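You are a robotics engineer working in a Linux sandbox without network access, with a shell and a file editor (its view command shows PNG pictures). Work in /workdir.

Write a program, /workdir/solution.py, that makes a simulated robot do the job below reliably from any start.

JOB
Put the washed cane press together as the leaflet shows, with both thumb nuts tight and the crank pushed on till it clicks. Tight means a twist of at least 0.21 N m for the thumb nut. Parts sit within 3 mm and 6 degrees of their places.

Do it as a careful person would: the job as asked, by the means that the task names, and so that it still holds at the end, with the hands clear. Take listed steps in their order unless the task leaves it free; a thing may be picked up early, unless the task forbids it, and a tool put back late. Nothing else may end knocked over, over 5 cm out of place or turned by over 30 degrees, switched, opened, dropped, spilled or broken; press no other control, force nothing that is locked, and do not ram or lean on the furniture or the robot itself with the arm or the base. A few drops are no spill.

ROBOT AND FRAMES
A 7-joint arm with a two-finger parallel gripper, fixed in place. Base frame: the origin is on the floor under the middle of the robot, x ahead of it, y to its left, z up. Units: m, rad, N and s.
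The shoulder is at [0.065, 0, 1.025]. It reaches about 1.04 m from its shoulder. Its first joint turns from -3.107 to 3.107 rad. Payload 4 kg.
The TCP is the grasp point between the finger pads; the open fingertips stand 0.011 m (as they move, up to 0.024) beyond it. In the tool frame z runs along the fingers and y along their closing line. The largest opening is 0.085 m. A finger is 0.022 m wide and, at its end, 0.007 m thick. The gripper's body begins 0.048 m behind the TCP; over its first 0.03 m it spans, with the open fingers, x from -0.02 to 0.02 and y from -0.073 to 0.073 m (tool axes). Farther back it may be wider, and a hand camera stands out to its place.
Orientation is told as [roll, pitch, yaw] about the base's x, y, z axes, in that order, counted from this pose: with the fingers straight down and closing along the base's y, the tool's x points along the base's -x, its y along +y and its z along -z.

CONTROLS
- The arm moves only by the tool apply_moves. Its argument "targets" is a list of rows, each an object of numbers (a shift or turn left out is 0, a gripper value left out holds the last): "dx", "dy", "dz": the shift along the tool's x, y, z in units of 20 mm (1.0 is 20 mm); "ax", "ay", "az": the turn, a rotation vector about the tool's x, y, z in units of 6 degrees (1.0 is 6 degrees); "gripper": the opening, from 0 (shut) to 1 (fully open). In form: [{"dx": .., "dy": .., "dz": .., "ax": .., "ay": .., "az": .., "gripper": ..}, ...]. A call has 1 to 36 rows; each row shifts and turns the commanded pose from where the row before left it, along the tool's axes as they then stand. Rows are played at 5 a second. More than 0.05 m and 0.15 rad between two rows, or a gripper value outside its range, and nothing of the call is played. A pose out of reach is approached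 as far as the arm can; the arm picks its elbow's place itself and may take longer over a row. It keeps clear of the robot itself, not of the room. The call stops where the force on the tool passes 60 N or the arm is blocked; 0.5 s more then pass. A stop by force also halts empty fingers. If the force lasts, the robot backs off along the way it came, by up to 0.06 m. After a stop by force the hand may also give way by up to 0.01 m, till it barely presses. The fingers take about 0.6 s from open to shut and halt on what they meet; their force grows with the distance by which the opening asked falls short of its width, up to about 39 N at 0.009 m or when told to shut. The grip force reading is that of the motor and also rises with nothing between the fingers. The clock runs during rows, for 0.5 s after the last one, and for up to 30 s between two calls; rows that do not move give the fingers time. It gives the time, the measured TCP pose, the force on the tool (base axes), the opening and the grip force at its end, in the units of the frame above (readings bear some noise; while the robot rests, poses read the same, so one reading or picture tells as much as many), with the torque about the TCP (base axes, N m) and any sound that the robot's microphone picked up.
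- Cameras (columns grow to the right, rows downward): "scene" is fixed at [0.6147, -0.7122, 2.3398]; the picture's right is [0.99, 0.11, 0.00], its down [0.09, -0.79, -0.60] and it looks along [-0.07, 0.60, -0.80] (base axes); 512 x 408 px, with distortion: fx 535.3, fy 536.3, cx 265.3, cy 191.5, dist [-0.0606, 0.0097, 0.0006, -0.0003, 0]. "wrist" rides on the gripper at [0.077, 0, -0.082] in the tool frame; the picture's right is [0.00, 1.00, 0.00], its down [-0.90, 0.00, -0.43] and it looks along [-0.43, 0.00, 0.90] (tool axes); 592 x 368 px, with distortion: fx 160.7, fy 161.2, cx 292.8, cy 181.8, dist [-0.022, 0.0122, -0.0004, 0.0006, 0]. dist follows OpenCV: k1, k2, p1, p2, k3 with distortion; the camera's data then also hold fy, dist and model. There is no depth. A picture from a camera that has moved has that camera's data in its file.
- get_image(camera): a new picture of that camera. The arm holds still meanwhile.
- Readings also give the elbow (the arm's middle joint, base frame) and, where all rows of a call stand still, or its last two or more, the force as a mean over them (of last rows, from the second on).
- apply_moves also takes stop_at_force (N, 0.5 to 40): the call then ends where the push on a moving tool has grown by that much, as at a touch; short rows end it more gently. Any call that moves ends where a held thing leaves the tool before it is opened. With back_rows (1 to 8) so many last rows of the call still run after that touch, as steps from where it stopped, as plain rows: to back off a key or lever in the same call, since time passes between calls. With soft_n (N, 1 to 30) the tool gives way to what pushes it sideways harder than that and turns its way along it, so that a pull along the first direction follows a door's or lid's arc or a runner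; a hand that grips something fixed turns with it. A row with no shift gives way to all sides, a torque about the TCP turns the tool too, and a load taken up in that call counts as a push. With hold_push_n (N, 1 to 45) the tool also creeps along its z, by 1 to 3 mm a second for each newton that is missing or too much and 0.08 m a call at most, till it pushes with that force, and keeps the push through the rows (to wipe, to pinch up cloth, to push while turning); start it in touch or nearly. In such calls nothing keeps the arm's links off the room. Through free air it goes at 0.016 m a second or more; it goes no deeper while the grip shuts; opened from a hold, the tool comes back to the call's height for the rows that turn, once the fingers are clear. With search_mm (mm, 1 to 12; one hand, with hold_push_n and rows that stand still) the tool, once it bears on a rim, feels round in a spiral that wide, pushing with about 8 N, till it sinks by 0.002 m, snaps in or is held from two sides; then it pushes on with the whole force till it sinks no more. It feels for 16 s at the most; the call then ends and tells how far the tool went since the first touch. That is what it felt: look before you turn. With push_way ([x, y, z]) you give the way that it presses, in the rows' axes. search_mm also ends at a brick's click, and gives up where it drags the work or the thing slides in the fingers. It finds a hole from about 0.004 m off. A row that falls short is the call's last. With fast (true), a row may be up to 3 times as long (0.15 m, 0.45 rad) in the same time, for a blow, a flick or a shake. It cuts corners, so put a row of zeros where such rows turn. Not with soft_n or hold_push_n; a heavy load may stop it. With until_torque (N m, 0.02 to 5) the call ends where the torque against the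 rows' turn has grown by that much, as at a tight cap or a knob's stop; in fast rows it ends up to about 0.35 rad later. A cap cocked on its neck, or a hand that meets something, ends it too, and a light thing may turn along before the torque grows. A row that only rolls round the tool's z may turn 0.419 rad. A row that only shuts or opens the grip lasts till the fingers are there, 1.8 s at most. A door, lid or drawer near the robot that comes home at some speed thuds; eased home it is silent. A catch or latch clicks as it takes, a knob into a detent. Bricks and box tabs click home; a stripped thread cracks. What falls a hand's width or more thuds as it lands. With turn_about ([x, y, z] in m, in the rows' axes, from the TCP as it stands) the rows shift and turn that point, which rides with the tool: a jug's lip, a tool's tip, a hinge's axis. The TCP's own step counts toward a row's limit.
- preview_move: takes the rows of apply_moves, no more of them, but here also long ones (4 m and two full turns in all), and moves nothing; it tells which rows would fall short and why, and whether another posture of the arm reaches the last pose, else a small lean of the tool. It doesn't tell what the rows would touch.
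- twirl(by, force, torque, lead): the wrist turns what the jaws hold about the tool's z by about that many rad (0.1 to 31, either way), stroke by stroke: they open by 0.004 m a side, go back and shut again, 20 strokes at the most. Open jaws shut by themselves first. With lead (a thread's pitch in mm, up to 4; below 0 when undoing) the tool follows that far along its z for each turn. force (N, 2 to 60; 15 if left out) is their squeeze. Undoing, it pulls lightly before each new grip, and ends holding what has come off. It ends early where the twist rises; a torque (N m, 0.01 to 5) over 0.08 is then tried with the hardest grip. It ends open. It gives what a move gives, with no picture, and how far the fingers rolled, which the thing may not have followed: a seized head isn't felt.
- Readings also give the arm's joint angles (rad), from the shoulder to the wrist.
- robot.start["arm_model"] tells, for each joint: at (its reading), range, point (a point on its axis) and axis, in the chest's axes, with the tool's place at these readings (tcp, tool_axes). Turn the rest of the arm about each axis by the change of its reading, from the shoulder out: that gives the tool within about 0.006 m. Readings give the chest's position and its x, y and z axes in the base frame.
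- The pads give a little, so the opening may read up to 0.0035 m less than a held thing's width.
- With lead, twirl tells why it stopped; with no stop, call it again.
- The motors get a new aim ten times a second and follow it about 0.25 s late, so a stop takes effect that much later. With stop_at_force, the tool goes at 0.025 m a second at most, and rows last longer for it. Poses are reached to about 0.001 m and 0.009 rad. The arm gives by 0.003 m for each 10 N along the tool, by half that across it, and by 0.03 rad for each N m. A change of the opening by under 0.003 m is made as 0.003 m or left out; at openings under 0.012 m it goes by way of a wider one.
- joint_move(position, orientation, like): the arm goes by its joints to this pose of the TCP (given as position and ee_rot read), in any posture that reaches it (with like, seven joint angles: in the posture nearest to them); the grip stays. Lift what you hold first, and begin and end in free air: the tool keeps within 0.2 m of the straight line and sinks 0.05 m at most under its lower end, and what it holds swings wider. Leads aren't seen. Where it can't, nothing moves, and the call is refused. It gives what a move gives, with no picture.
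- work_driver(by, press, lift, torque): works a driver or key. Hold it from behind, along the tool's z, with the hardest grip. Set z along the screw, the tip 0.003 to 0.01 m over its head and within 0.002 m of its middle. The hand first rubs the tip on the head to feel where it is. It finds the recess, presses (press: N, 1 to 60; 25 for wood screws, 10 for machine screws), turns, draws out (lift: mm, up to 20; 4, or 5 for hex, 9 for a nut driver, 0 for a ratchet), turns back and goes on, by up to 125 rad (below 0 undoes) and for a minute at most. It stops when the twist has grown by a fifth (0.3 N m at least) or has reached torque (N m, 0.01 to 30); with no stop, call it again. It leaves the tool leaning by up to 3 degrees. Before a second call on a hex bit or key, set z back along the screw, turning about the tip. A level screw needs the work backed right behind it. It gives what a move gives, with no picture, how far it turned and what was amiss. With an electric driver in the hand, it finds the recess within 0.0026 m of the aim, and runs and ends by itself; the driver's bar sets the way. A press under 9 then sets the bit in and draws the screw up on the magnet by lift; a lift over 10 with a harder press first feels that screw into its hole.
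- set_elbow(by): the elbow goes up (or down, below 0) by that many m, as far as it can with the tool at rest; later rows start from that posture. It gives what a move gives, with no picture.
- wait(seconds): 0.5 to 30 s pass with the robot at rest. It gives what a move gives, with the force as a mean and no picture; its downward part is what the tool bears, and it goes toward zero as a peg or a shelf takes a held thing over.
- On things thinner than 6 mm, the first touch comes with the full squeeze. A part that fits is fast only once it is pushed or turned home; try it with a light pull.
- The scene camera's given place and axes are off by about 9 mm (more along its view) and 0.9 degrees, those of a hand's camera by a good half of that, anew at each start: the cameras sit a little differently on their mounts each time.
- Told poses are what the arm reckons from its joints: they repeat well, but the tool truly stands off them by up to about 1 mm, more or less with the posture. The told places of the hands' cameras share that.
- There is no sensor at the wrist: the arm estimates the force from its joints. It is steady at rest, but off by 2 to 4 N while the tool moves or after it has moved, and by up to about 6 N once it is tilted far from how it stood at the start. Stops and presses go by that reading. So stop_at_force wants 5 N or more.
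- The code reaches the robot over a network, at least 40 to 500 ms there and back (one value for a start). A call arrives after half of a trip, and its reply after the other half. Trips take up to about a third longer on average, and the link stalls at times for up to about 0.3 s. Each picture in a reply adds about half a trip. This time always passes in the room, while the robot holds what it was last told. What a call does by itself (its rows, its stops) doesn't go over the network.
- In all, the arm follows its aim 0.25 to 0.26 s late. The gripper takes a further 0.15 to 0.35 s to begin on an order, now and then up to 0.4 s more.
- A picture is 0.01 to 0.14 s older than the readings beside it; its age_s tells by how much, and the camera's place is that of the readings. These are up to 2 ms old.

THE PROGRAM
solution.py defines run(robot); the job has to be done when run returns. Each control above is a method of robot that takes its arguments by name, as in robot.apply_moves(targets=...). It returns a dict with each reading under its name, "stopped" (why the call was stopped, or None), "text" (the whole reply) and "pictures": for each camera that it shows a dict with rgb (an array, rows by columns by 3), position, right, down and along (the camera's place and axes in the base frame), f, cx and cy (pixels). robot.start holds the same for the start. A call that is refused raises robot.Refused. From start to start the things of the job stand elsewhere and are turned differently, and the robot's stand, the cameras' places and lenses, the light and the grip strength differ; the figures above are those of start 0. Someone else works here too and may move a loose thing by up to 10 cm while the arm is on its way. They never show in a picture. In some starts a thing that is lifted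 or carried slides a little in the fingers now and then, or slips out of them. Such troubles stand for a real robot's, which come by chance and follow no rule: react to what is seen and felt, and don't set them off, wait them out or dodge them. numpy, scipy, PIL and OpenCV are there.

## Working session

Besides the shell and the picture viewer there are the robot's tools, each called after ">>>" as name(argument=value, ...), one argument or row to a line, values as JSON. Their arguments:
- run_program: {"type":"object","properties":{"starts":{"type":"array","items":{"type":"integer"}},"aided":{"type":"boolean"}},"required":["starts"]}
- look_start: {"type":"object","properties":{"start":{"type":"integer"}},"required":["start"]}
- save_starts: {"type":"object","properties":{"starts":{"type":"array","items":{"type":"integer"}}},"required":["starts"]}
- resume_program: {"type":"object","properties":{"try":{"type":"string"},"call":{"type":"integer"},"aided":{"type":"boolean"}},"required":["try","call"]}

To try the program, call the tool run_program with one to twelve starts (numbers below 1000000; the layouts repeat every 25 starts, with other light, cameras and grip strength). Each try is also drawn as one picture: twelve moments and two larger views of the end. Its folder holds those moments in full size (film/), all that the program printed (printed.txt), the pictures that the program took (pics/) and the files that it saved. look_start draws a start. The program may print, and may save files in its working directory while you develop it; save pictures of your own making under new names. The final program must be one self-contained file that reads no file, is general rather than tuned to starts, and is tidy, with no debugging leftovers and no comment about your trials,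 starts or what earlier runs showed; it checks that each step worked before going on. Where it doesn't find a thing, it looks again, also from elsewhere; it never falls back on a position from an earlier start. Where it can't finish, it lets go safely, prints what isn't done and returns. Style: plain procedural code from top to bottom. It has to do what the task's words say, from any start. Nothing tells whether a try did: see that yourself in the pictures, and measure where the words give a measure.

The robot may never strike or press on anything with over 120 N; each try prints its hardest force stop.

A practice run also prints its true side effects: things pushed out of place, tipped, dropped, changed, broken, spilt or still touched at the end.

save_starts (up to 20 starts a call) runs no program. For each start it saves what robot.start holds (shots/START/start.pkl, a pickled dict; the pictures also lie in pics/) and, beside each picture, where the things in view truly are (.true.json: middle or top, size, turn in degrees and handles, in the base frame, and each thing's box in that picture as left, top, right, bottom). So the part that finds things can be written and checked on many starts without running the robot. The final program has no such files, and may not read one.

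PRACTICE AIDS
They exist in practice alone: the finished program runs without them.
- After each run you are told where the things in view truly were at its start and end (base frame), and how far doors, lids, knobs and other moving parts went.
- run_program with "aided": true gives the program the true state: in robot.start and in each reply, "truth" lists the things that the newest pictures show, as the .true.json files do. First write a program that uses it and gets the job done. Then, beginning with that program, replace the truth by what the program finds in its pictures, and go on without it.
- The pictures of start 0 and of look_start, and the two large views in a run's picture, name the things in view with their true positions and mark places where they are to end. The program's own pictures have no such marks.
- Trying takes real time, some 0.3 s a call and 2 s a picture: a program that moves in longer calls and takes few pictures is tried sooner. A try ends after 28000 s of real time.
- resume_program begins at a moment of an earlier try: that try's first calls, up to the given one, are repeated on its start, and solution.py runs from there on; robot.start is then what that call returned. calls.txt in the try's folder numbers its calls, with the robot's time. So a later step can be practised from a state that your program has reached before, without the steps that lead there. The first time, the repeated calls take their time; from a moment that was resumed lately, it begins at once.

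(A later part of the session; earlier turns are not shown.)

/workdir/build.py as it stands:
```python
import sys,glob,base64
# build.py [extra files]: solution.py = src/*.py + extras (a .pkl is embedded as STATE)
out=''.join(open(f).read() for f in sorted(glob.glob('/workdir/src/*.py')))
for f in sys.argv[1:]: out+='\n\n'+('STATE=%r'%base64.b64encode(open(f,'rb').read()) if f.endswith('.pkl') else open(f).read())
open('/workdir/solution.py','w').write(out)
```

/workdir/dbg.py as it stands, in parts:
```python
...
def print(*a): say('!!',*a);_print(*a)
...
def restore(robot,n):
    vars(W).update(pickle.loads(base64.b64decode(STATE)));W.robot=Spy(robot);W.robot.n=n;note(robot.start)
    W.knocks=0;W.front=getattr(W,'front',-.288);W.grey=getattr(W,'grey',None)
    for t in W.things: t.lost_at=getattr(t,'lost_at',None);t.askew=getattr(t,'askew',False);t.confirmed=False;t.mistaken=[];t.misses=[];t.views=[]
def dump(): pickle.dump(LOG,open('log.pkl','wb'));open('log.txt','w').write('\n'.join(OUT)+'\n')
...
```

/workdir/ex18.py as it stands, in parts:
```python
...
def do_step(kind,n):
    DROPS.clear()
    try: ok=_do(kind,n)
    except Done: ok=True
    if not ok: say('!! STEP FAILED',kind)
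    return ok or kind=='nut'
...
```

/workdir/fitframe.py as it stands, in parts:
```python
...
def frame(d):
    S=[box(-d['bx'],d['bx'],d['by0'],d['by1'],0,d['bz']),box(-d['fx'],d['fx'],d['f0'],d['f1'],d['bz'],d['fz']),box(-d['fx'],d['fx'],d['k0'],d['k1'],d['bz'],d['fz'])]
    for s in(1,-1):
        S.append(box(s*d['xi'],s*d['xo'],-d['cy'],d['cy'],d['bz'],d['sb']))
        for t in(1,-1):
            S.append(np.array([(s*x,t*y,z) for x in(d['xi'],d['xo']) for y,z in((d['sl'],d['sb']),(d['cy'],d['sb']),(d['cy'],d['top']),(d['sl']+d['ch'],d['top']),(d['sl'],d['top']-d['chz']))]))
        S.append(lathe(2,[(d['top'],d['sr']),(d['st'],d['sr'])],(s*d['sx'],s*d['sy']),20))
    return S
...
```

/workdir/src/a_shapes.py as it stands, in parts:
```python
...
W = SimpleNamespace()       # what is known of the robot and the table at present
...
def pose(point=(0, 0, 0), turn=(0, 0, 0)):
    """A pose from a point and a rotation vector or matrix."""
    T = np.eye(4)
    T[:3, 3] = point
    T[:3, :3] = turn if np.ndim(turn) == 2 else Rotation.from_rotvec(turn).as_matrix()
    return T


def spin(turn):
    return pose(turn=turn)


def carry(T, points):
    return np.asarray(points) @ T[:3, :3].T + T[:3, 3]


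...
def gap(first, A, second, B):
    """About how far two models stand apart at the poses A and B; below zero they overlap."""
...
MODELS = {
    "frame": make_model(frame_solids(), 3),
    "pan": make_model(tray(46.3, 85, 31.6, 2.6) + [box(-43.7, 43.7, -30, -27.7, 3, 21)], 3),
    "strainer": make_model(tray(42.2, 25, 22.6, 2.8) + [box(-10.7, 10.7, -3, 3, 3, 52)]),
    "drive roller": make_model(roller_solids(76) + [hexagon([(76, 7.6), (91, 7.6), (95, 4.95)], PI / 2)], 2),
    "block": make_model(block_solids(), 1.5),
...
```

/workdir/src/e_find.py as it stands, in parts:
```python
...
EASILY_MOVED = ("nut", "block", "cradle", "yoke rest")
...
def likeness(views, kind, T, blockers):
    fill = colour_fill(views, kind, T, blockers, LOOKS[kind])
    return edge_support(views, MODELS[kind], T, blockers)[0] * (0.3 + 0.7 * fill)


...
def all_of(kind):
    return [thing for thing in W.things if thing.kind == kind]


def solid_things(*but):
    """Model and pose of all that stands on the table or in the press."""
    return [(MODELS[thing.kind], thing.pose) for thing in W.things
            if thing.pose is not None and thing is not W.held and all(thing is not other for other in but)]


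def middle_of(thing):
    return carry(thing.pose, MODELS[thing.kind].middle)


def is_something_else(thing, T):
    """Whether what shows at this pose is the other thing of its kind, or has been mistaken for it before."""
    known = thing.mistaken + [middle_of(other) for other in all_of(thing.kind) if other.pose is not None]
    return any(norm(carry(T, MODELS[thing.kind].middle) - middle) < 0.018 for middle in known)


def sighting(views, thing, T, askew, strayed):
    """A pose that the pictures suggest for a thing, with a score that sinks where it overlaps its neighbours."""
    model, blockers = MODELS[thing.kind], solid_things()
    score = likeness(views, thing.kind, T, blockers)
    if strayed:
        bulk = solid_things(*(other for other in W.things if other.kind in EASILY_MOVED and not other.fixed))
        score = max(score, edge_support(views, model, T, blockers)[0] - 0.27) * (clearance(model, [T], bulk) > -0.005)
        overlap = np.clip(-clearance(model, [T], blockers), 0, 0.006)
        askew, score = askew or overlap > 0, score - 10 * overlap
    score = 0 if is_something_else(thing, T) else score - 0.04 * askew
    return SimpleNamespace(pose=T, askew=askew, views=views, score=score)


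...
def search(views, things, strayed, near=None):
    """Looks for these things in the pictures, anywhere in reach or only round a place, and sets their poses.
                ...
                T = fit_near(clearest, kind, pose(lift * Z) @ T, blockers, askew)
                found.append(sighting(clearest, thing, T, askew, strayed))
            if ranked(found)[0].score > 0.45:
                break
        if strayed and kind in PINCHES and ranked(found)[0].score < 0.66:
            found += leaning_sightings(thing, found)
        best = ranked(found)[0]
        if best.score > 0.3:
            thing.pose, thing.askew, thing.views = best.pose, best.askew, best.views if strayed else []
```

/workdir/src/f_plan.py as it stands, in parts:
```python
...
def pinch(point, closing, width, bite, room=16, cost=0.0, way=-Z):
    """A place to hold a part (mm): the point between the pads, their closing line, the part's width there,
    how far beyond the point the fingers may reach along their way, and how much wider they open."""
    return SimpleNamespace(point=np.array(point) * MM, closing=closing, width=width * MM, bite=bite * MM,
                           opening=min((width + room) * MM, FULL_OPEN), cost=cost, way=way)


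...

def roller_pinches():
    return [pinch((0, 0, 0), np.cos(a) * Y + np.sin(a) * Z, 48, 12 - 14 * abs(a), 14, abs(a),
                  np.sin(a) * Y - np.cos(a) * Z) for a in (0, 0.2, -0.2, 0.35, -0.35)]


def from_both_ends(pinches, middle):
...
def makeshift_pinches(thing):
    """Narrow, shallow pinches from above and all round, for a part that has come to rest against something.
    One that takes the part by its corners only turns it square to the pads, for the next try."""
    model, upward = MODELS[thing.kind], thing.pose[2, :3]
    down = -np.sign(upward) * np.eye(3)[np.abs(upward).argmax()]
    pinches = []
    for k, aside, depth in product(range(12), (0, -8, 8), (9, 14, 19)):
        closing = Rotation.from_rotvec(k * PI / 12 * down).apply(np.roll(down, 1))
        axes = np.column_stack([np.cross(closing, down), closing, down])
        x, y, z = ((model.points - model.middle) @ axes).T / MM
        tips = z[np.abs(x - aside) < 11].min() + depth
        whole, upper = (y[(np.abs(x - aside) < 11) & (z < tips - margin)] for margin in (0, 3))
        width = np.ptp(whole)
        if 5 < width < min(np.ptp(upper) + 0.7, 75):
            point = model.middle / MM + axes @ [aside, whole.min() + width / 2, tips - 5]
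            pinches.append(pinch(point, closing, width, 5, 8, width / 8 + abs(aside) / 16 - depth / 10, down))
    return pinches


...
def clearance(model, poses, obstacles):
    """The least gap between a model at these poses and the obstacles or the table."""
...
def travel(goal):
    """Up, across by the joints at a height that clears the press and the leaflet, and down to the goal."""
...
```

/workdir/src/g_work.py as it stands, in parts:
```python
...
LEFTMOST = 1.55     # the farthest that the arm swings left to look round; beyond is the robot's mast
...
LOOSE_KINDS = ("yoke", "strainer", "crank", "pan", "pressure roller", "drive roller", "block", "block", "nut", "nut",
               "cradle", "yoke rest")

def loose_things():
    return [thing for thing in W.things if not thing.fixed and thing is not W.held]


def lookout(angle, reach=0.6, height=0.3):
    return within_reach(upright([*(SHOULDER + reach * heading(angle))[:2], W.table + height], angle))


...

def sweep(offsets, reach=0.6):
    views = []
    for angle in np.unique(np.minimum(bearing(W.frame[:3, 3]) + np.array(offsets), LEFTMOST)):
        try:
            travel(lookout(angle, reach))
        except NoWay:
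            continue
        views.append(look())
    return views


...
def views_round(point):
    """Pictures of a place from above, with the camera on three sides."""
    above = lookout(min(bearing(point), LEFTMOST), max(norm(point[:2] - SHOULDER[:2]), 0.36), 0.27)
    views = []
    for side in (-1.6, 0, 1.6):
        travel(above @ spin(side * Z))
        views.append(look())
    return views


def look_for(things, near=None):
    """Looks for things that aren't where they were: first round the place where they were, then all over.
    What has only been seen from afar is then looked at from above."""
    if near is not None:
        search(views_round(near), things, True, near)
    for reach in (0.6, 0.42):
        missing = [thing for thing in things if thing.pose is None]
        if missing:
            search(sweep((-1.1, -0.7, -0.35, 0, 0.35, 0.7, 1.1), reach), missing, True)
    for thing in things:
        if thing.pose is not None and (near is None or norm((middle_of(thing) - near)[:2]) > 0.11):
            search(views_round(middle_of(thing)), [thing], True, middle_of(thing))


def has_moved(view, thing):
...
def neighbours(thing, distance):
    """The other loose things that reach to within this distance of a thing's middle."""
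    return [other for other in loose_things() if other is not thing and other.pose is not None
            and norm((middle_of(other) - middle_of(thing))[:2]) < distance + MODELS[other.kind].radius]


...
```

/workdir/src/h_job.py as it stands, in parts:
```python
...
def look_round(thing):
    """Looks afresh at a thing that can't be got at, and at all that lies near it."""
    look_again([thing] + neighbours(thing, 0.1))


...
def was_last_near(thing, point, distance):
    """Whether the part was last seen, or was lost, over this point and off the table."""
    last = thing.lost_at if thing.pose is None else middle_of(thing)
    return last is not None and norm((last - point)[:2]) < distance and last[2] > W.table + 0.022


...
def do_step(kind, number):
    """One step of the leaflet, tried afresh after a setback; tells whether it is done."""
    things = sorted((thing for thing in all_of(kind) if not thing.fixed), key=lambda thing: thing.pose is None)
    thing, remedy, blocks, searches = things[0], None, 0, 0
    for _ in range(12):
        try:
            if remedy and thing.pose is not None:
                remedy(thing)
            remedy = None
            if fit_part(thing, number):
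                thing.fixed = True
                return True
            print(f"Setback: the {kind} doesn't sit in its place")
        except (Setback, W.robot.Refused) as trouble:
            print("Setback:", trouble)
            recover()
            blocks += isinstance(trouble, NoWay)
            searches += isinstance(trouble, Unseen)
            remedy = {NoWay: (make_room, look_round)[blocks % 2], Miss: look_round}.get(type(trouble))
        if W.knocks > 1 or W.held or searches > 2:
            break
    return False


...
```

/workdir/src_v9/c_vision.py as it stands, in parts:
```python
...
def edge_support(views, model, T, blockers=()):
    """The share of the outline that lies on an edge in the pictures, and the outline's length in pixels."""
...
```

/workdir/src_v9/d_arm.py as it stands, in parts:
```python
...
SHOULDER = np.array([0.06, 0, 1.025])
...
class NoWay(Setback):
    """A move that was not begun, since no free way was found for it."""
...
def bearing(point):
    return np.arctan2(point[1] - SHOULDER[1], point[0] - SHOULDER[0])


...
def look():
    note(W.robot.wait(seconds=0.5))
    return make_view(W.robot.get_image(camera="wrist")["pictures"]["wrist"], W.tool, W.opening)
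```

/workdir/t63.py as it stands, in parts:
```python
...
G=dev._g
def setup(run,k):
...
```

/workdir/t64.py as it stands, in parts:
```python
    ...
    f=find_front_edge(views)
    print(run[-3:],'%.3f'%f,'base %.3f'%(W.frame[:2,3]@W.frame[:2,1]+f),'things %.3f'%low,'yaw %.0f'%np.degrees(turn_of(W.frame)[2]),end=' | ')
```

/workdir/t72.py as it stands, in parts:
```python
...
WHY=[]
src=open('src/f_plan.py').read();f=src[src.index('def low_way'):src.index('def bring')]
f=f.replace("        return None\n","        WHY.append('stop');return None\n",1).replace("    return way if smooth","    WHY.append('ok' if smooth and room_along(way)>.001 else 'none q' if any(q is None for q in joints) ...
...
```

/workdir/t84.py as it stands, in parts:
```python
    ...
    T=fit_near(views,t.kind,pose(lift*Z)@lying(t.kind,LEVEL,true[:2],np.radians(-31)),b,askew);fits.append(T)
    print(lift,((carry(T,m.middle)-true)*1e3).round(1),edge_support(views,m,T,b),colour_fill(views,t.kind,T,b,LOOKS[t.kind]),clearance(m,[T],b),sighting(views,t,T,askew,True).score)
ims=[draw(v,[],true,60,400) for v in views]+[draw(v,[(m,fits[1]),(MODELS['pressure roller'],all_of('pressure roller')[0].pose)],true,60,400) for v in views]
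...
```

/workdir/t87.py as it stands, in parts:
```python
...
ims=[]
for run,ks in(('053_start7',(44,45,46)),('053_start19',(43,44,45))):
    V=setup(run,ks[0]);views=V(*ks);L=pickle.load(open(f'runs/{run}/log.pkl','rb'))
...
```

View /workdir/v/g1.png

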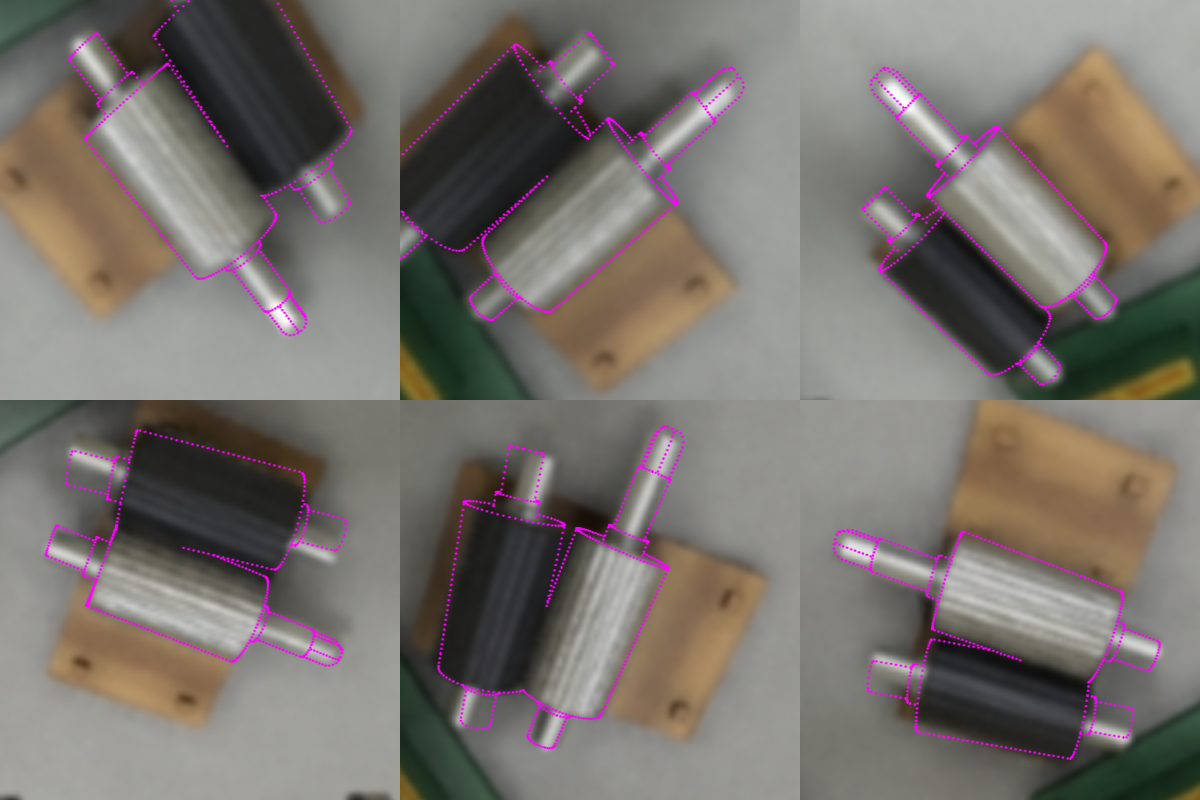

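```bash
cd /workdir && cat > t88.py <<'E'
from t63 import *
old=G['sighting']
def spy(views,thing,T,askew,strayed):
    r=old(views,thing,T,askew,strayed);m=MODELS[thing.kind];b=solid_things()
    print(thing.kind,(carry(inv(W.frame),carry(T,m.middle))*1e3).round(),'yaw %.0f'%np.degrees(np.arctan2(*(inv(W.frame)@T)[1::-1,0])),askew,'sup %.2f like %.2f score %.2f'%(edge_support(views,m,T,b)[0],likeness(views,thing.kind,T,b),r.score),[(o.kind,round(gap(m,T,MODELS[o.kind],o.pose)*1e3)) for o in W.things if o.pose is not None and gap(m,T,MODELS[o.kind],o.pose)<0]) if likeness(views,thing.kind,T,b)>.25 else 0
    return r
G['sighting']=spy
V=setup('053_start19',43);views=V(43,44,45)
ts=[all_of(k)[0] for k in sys.argv[1:]];near=np.mean([middle_of(t) for t in ts],0)
search(views,ts,True,near)
print([None if t.pose is None else (carry(inv(W.frame),middle_of(t))*1e3).round() for t in ts])
E
python t88.py "drive roller" "pressure roller" cradle; echo; python t88.py "pressure roller" "drive roller" cradle
```

```text
drive roller [193.  26.  33.] yaw 37 False sup 0.50 like 0.44 score 0.44 []
drive roller [192.  25.  34.] yaw 37 True sup 0.50 like 0.44 score 0.40 []
drive roller [194.  24.  27.] yaw 38 False sup 0.44 like 0.40 score 0.40 []
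drive roller [192.  25.  34.] yaw 37 True sup 0.50 like 0.43 score 0.39 []
drive roller [192.  25.  34.] yaw 37 True sup 0.50 like 0.43 score 0.39 []
drive roller [192.  25.  34.] yaw 37 True sup 0.50 like 0.43 score 0.39 []
drive roller [192.  25.  34.] yaw 37 True sup 0.50 like 0.43 score 0.39 []
pressure roller [153.  46.  34.] yaw -140 False sup 0.55 like 0.53 score -0.10 [('drive roller', -9)]
pressure roller [153.  46.  34.] yaw -140 True sup 0.54 like 0.53 score -0.10 [('drive roller', -9)]
pressure roller [152.  47.  28.] yaw -142 False sup 0.46 like 0.45 score -0.10 [('drive roller', -6)]
pressure roller [144.  58.  23.] yaw -140 False sup 0.35 like 0.28 score 0.28 []
pressure roller [153.  46.  34.] yaw -140 True sup 0.54 like 0.53 score -0.10 [('drive roller', -9)]
pressure roller [153.  46.  33.] yaw -139 True sup 0.54 like 0.53 score -0.10 [('drive roller', -10)]
pressure roller [153.  46.  34.] yaw 40 True sup 0.55 like 0.54 score -0.10 [('drive roller', -9)]
pressure roller [153.  46.  34.] yaw -140 True sup 0.55 like 0.54 score -0.10 [('drive roller', -9)]
pressure roller [153.  46.  34.] yaw -140 True sup 0.54 like 0.53 score -0.10 [('drive roller', -9)]
cradle [185.  13.   9.] yaw -140 True sup 0.61 like 0.37 score 0.31 [('drive roller', -2)]
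cradle [185.  13.   9.] yaw -140 False sup 0.60 like 0.37 score 0.31 [('drive roller', -2)]
[array([193.,  26.,  33.]), None, array([185.,  13.,   9.])]

pressure roller [153.  46.  34.] yaw -140 False sup 0.51 like 0.50 score 0.50 []
pressure roller [153.  46.  35.] yaw -140 True sup 0.51 like 0.50 score 0.46 []
pressure roller [152.  47.  30.] yaw -141 False sup 0.47 like 0.46 score 0.46 []
pressure roller [153.  46.  35.] yaw -140 True sup 0.51 like 0.50 score 0.46 []
pressure roller [154.  46.  36.] yaw -140 True sup 0.51 like 0.50 score 0.46 []
pressure roller [153.  46.  35.] yaw -140 True sup 0.51 like 0.50 score 0.46 []
pressure roller [153.  46.  35.] yaw -140 True sup 0.51 like 0.50 score 0.46 []
drive roller [193.  25.  32.] yaw 37 False sup 0.53 like 0.48 score -0.10 [('pressure roller', -8)]
drive roller [193.  25.  32.] yaw 37 True sup 0.53 like 0.48 score -0.10 [('pressure roller', -8)]
drive roller [194.  24.  28.] yaw 38 False sup 0.50 like 0.46 score -0.10 [('pressure roller', -6)]
cradle [185.  13.   8.] yaw -140 True sup 0.64 like 0.40 score 0.36 []
cradle [185.  13.   9.] yaw -140 False sup 0.64 like 0.40 score 0.40 []
[array([153.,  46.,  34.]), None, array([185.,  13.,   9.])]
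```

```bash
cd /workdir && python - <<'E'
def sub(p,a,b):
    s=open(p).read();assert s.count(a)==1,(p,a,s.count(a));open(p,'w').write(s.replace(a,b))
sub('src/f_plan.py','''def roller_pinches():
    return [pinch((0, 0, 0), np.cos(a) * Y + np.sin(a) * Z, 48, 12 - 14 * abs(a), 14, abs(a),
                  np.sin(a) * Y - np.cos(a) * Z) for a in (0, 0.2, -0.2, 0.35, -0.35)]
''','''def roller_pinches():
    """Across the drum; or by its end faces above the shaft, where it lies against the other roller."""
    return [pinch((0, 0, 0), np.cos(a) * Y + np.sin(a) * Z, 48, 12 - 14 * abs(a), 14, abs(a), np.sin(a) * Y - np.cos(a) * Z)
            for a in (0, 0.2, -0.2, 0.35, -0.35)] + [pinch((0, 0, 18.5), X, 80.8, 6, cost=3)]
''')
sub('src/f_plan.py','for margin in (0, 3))','for margin in (0, 6))')
sub('src/e_find.py','''        bulk = solid_things(*(other for other in W.things if other.kind in EASILY_MOVED and not other.fixed))
        score = max(score, edge_support(views, model, T, blockers)[0] - 0.27) * (clearance(model, [T], bulk) > -0.005)
        overlap = np.clip(-clearance(model, [T], blockers), 0, 0.006)
''','''        fixed = solid_things(*loose_things())
        bulky = solid_things(*(other for other in W.things if other.fixed or other.kind in EASILY_MOVED))
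        has_room = clearance(model, [T], fixed) > -0.005 and clearance(model, [T], bulky) > -0.5 * model.half.min()
        score = max(score, edge_support(views, model, T, blockers)[0] - 0.27) * has_room
        overlap = np.clip(-clearance(model, [T], blockers), 0, 0.006)
''')
sub('src/e_find.py','''            thing.pose, thing.askew, thing.views = best.pose, best.askew, best.views if strayed else []
''','''            thing.pose, thing.askew, thing.views = best.pose, best.askew, best.views if strayed else []
            if "roller" in kind:        # its turn about its own axis doesn't show
                thing.pose = best.pose @ spin(np.arctan2(-best.pose[2, 1], best.pose[2, 2]) * X)
''')
sub('src/g_work.py','''def loose_things():
    return [thing for thing in W.things if not thing.fixed and thing is not W.held]


''','')
sub('src/e_find.py','''def solid_things(*but):''','''def loose_things():
    return [thing for thing in W.things if not thing.fixed and thing is not W.held]


def solid_things(*but):''')
sub('src/e_find.py','''def is_something_else(''','''def last_place(thing):
    """Where a thing's middle is, or was when it got lost; None if it has never been seen."""
    return thing.lost_at if thing.pose is None else middle_of(thing)


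def is_something_else(''')
sub('src/g_work.py','''def sweep(offsets, reach=0.6):
    views = []
    for angle in np.unique(np.minimum(bearing(W.frame[:3, 3]) + np.array(offsets), LEFTMOST)):
        try:
            travel(lookout(angle, reach))
        except NoWay:
            continue
        views.append(look())
    return views
''','''def views_from(poses):
    """Pictures from those of the poses that the hand can get to."""
    views = []
    for T in poses:
        try:
            travel(T)
        except NoWay:
            continue
        views.append(look())
    if not views:
        raise NoWay("there is no free way to a place to look from")
    return views


def sweep(offsets, reach=0.6):
    angles = np.unique(np.minimum(bearing(W.frame[:3, 3]) + np.array(offsets), LEFTMOST))
    return views_from(lookout(angle, reach) for angle in angles)
''')
sub('src/g_work.py','''max(norm(point[:2] - SHOULDER[:2]), 0.36), 0.27)
    views = []
    for side in (-1.6, 0, 1.6):
        travel(above @ spin(side * Z))
        views.append(look())
    return views
''','''np.clip(norm(point[:2] - SHOULDER[:2]), 0.36, 0.8), 0.27)
    return views_from(above @ spin(side * Z) for side in (-1.6, 0, 1.6))
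''')
sub('src/g_work.py','''    for thing in things:
        thing.lost_at = middle_of(thing)
    look_for(things, np.mean([thing.lost_at for thing in things], 0))
    for thing in things:
''','''    for thing in things:
        thing.lost_at = last_place(thing)
    look_for(sorted(things, key=lambda thing: LOOSE_KINDS.index(thing.kind)), np.mean([thing.lost_at for thing in things], 0))
    for thing in things:
''')
sub('src/g_work.py',"and norm((middle_of(other) - middle_of(thing))[:2]) < distance","and norm((middle_of(other) - last_place(thing))[:2]) < distance")
sub('src/h_job.py','''    """Looks afresh at a thing that can't be got at, and at all that lies near it."""''','''    """Looks afresh at a thing that can't be found or got at, and at all that lies near it and may have been knocked."""''')
sub('src/h_job.py','''    last = thing.lost_at if thing.pose is None else middle_of(thing)
''','''    last = last_place(thing)
''')
sub('src/h_job.py','''            if remedy and thing.pose is not None:
                remedy(thing)
''','''            if remedy and last_place(thing) is not None:
                remedy(thing)
''')
sub('src/h_job.py','''            remedy = {NoWay: (make_room, look_round)[blocks % 2], Miss: look_round}.get(type(trouble))
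''','''            remedy = look_round if isinstance(trouble, (NoWay, Miss, Unseen)) else None
            if isinstance(trouble, NoWay) and blocks % 2 == 0 and thing.pose is not None:
                remedy = make_room
''')
E
python build.py && python t45.py; python t88.py "pressure roller" "drive roller" cradle | tail -8
```

```text
unused globals ['run']
attrs never read []
long lines [(1384, 126)]
1873 lines
drive roller [194.  24.  28.] yaw 38 False sup 0.50 like 0.46 score 0.36 [('pressure roller', -6)]
drive roller [193.  25.  31.] yaw 38 True sup 0.53 like 0.48 score 0.38 [('pressure roller', -8)]
drive roller [193.  25.  31.] yaw 38 True sup 0.53 like 0.48 score 0.38 [('pressure roller', -8)]
drive roller [193.  25.  32.] yaw 38 True sup 0.53 like 0.48 score 0.38 [('pressure roller', -8)]
drive roller [193.  25.  31.] yaw 38 True sup 0.53 like 0.48 score 0.38 [('pressure roller', -7)]
cradle [185.  13.   8.] yaw -140 True sup 0.69 like 0.59 score 0.53 [('drive roller', -2)]
cradle [185.  13.   9.] yaw -140 False sup 0.69 like 0.58 score 0.52 [('drive roller', -2)]
[array([153.,  46.,  34.]), array([193.,  25.,  32.]), array([185.,  13.,   8.])]
```

```bash
cd /workdir && python - <<'E'
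def sub(p,a,b):
    s=open(p).read();assert s.count(a)==1,(p,a,s.count(a));open(p,'w').write(s.replace(a,b))
sub('src/g_work.py','''    for thing in things:
        thing.lost_at = last_place(thing)
    look_for(sorted(things, key=lambda thing: LOOSE_KINDS.index(thing.kind)), np.mean([thing.lost_at for thing in things], 0))
''','''    things = sorted(things, key=lambda thing: LOOSE_KINDS.index(thing.kind))
    for thing in things:
        thing.lost_at = last_place(thing)
    look_for(things, np.mean([thing.lost_at for thing in things], 0))
''')
E
python build.py && python t45.py; grep "== drop" runs/053_start7/log.txt; cat > ex20.py <<'E'
def run(robot):
    try:
        restore(robot,0)
        print(do_step('drive roller',0))
    finally: dump()
E
python build.py runs/053_start19/state_202.pkl dbg.py ex20.py
```

```text
unused globals ['run']
attrs never read []
long lines []
1874 lines
== drop 50 t 139.8
== drop 148 t 364.5
== drop 221 t 503.9
```

>>> resume_program(
  try="053_start19",
  call=202,
)

```text
start 19: the program ran to its end; ended at 638 s after 96 calls; force stops 0; side effects: none; picture: runs/054_start19/film.png
truly, at the start (base frame, m): juice pan middle [0.37, 0.344, 0.756], turned 161.0 degrees; pulp strainer middle [0.547, 0.495, 0.766], turned 80.0 degrees; drive roller middle [0.705, 0.114, 0.773], turned 138.0 degrees; bearing block middle [0.559, 0.08, 0.758], turned -96.0 degrees; bearing block middle [0.451, 0.093, 0.758], turned 51.0 degrees; pressure roller middle [0.707, 0.209, 0.773], turned 89.0 degrees; top yoke middle [0.369, 0.692, 0.767], turned 106.0 degrees; thumb nut middle [0.266, 0.414, 0.749], turned -70.0 degrees; thumb nut middle [0.134, 0.461, 0.749], turned 106.0 degrees; press crank middle [0.752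, -0.097, 0.753], turned 67.0 degrees
truly, at the end (base frame, m): juice pan middle [0.544, 0.262, 0.768], turned -46.0 degrees; pulp strainer middle [0.503, 0.224, 0.782], turned -45.0 degrees; drive roller middle [0.575, 0.273, 0.855], turned 45.0 degrees; bearing block middle [0.559, 0.08, 0.758], turned -96.0 degrees; bearing block middle [0.451, 0.093, 0.758], turned 51.0 degrees; pressure roller middle [0.707, 0.208, 0.773], turned -95.0 degrees; top yoke middle [0.369, 0.692, 0.767], turned 106.0 degrees; thumb nut middle [0.263, 0.415, 0.749], turned -65.0 degrees; thumb nut middle [0.134, 0.461, 0.749], turned 106.0 degrees; press crank middle [0.752, -0.097, 0.753], turned 67.0 degrees; roller cradle middle [0.706, 0.161, 0.749], turned -5.0 degrees; leaflet middle [0.934, 0.344, 0.873], turned -45.0 degrees; yoke rest middle [0.329, 0.534, 0.752], turned -45.0 degrees
True
```

```bash
cd /workdir && cut -c1-170 runs/054_start19/log.txt; python build.py runs/053_start7/state_221.pkl dbg.py ex20.py
```

```text
== drive roller 0 t 441.0
  found at [([194.0, 24.0, 31.0], 0)]
  search [0, 1, 2] True [('drive *', 0.47)]
  plan drive roller ([0.0, 0.0, 18.0], 'w 81/85', [1.0, 0.0, 0.0], 'lean 0/0', False, '[250.1, -159.8, 24.1][0.0, -0.0, -45.2]')
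  moved[3] cradle -
  found at [([185.0, 13.0, 9.0], 0)]
  search [4, 5, 6] True [('cradle*', 0.61)]
  close_in[3..6] False -
  plan drive roller ([0.0, 0.0, 18.0], 'w 81/85', [1.0, 0.0, 0.0], 'lean 1/0', False, '[250.1, -159.8, 24.1][0.0, -0.0, -45.2]')
  close_in[7..8] True -
  held[9] #43 0.77 WIDE [-3.4, -0.3, -1.9] [0.6, -19.9, -2.1] open 82.8 -
  bring #43..44 5.9s off 0.7 mm 0.3 deg dq 0.41
  held[10] #46 0.60 moved [-0.1, -0.0, 0.2] [0.1, 0.0, 0.0] open 82.8 -
  held[11] #51 0.60 moved [-0.1, 0.0, 0.1] [0.0, -0.2, -0.1] open 82.8 -
  #56 apply_moves {'stop_at_force': 6} stopped in row 9: the force on the tool changed by as much as was aske [-0.5, 0.2, -3.1] {}
  held[12] #58 0.58 moved [0.1, -0.0, -0.0] [-0.0, 0.2, 0.1] open 82.8 -
  put [-0.3, 0.3, 0.2][-0.0, 0.2, -0.1]
  plan drive roller ([0.0, 0.0, 0.0], 'w 48/62', [0.0, 1.0, 0.0], 'lean 0/0', True, '[0.0, -0.0, 115.0][-0.0, -0.0, -0.0]')
  close_in[13..14] True -
  held[15] #77 0.55 moved [0.1, -0.2, -0.6] [0.0, 0.1, -0.2] open 47.3 -
  bring #77..78 6.6s off 1.9 mm 0.3 deg dq 0.17
  held[16] #80 0.60 moved [0.1, 0.0, 0.1] [0.0, 0.1, 0.1] open 47.3 -
  held[17] #85 0.61 moved [-0.0, -0.0, 0.0] [-0.0, -0.0, 0.0] open 47.3 -
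  #90 apply_moves {'stop_at_force': 6} stopped in row 9: the force on the tool changed by as much as was aske [-0.1, -0.4, -4.3] {}
  held[18] #92 0.57 moved [-0.0, 0.1, -0.1] [0.0, -0.1, 0.1] open 47.3 -
  put [-0.9, 0.2, 0.7][0.0, 0.2, -0.2]
  seated[19] True 0.63 [-0.0, 0.1, 0.2][0.1, 0.1, -0.2] -
!! True
```

>>> resume_program(
  try="053_start7",
  call=221,
)

```text
start 7: the program ran to its end; ended at 847 s after 128 calls; force stops 0; side effects: none; picture: runs/055_start7/film.png
truly, at the start (base frame, m): juice pan middle [0.378, 0.36, 0.756], turned -28.0 degrees; pulp strainer middle [0.618, 0.476, 0.766], turned 147.0 degrees; drive roller middle [0.676, 0.189, 0.773], turned 120.0 degrees; bearing block middle [0.534, 0.131, 0.758], turned -136.0 degrees; bearing block middle [0.566, 0.088, 0.758], turned 140.0 degrees; pressure roller middle [0.707, 0.279, 0.773], turned 71.0 degrees; top yoke middle [0.483, 0.668, 0.767], turned -42.0 degrees; thumb nut middle [0.245, 0.442, 0.749], turned -17.0 degrees; thumb nut middle [0.189, 0.397, 0.749], turned 15.0 degrees; press crank middle [0.663, -0.019, 0.753], turned 37.0 degrees
truly, at the end (base frame, m): juice pan middle [0.544, 0.332, 0.768], turned -45.0 degrees; pulp strainer middle [0.506, 0.292, 0.782], turned 135.0 degrees; drive roller middle [0.576, 0.344, 0.855], turned -135.0 degrees; bearing block middle [0.534, 0.131, 0.758], turned -136.0 degrees; bearing block middle [0.566, 0.088, 0.758], turned 140.0 degrees; pressure roller middle [0.705, 0.29, 0.773], turned 59.0 degrees; top yoke middle [0.481, 0.671, 0.766], turned -36.0 degrees; thumb nut middle [0.245, 0.442, 0.749], turned -17.0 degrees; thumb nut middle [0.189, 0.397, 0.749], turned 15.0 degrees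; press crank middle [0.663, -0.019, 0.753], turned 37.0 degrees; roller cradle middle [0.679, 0.251, 0.749], turned -32.0 degrees; yoke rest middle [0.329, 0.605, 0.752], turned -45.0 degrees; leaflet middle [0.957, 0.357, 0.873], turned -53.0 degrees
True
```

```bash
cd /workdir && cut -c1-170 runs/055_start7/log.txt
```

```text
== drive roller 0 t 506.8
  found at [None]
  search [0, 1, 2] True [('drive ', 0.3)]
  found at [([178.0, 15.0, 32.0], 0)]
  search [3, 4, 5, 6, 7, 8, 9] False [('drive *', 0.48)]
  plan drive roller ([0.0, 0.0, 18.0], 'w 81/85', [1.0, 0.0, 0.0], 'lean 6/6', False, '[-194.9, -89.6, 23.9][0.0, -0.1, 104.9]')
  moved[10] pressure roller -
  moved[10] cradle -
  found at [([143.0, 54.0, 34.0], 1), ([152.0, 8.0, 7.0], 1)]
  search [11, 12, 13] True [('pressu*', 0.5), ('cradle*', 0.59)]
  close_in[10..13] False -
  plan drive roller ([0.0, 0.0, 18.0], 'w 81/85', [1.0, 0.0, 0.0], 'lean 1/0', False, '[-194.9, -89.6, 23.9][0.0, -0.1, 104.9]')
  close_in[14..15] True -
  held[16] #63 0.71 WIDE [-1.6, 0.0, -0.4] [0.1, -11.1, -0.2] open 82.1 -
  bring #63..64 9.2s off 1.0 mm 0.1 deg dq 0.50
  held[17] #66 0.50 moved [0.0, 0.0, 0.0] [0.0, -0.0, -0.1] open 82.1 -
  held[18] #69 0.59 moved [0.0, -0.0, -0.0] [-0.0, 0.0, 0.0] open 82.1 -
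  #72 apply_moves {'stop_at_force': 6} stopped in row 9: the force on the tool changed by as much as was aske [-2.0, 0.6, -2.7] {}
  held[19] #74 0.59 moved [0.0, -0.0, -0.0] [-0.0, 0.0, -0.0] open 82.1 -
  put [0.3, -0.6, 1.0][0.1, -0.1, 0.1]
  plan drive roller ([0.0, 0.0, 0.0], 'w 48/62', [0.0, 1.0, 0.0], 'lean 0/0', True, '[-0.0, 0.0, 115.0][-0.0, -0.0, 0.0]')
  found at [([-214.0, -81.0, 24.0], 0)]
  search [21, 22, 23] True [('drive ', 0.4)]
  close_in[20..23] False -
  plan drive roller ([0.0, 0.0, 0.0], 'w 48/62', [0.0, 1.0, 0.0], 'lean 0/0', True, '[-0.0, 0.0, 115.0][-0.0, -0.0, 0.0]')
  close_in[24..25] True -
  held[26] #109 0.37 moved [-0.1, 0.4, -0.3] [0.0, -0.2, 0.1] open 47.5 -
  bring #109..110 8.3s off 0.9 mm 0.2 deg dq 0.48
  held[27] #112 0.47 moved [0.1, -0.3, -1.2] [-0.0, -0.8, 0.2] open 47.5 -
  held[28] #117 0.47 moved [-0.0, 0.1, -0.0] [-0.0, -0.0, -0.0] open 47.5 -
  #122 apply_moves {'stop_at_force': 6} stopped in row 9: the force on the tool changed by as much as was aske [-2.2, 0.8, -3.9] {}
  held[29] #124 0.42 moved [-0.0, 0.1, -0.6] [0.0, 0.1, 0.1] open 47.5 -
  put [-0.4, 0.2, 0.6][-0.3, 0.2, -0.1]
  seated[30] True 0.57 [-0.3, 0.4, 0.4][0.1, -0.2, -0.2] -
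!! True
```

```bash
cd /workdir && python build.py && python t45.py && wc -l solution.py && cp solution.py final_v10.py && rm -rf src_v10 && cp -r src src_v10 && ls
```

```text
unused globals ['run']
attrs never read []
long lines []
1874 lines
1873 solution.py
a.txt
b.txt
base0.py
build.py
cal.pkl
cal2.pkl
cal3.pkl
crank171.pkl
data.py
dbg.py
dev.py
ex1.py
ex10.py
ex11.py
ex12.py
ex13.py
ex14.py
ex15.py
ex16.py
ex17.py
ex18.py
ex19.py
ex2.py
ex20.py
ex3.py
ex4.py
ex5.py
ex6.py
ex7.py
ex8.py
ex9.py
final_v10.py
final_v7.py
final_v8.py
final_v9.py
fitframe.py
fitlib.py
fitparts.py
fitshape.py
frames_scene.pkl
mont.py
parts.py
pics
rep.py
runs
shots
show.py
solution.py
src
src_v1
src_v10
src_v2
src_v3
src_v4
src_v5
src_v6
src_v7
src_v8
src_v9
start0
t1.py
t10.py
t11.py
t12.py
t13.py
t14.py
t15.py
t16.py
t17.py
t18.py
t19.py
t2.py
t20.py
t21.py
t22.py
t23.py
t24.py
t25.py
t26.py
t27.py
t28.py
t29.py
t3.py
t30.py
t31.py
t32.py
t33.py
t34.py
t35.py
t36.py
t37.py
t38.py
t39.py
t4.py
t40.py
t41.py
t42.py
t43.py
t44.py
t45.py
t46.py
t47.py
t48.py
t49.py
t5.py
t50.py
t51.py
t52.py
t53.py
t54.py
t55.py
t56.py
t57.py
t58.py
t59.py
t6.py
t60.py
t61.py
t62.py
t63.py
t64.py
t65.py
t66.py
t67.py
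t68.py
t69.py
t7.py
t70.py
t71.py
t72.py
t73.py
t74.py
t75.py
t76.py
t77.py
t78.py
t79.py
t8.py
t80.py
t81.py
t82.py
t83.py
t84.py
t85.py
t86.py
t87.py
t88.py
t9.py
v
view.py
```

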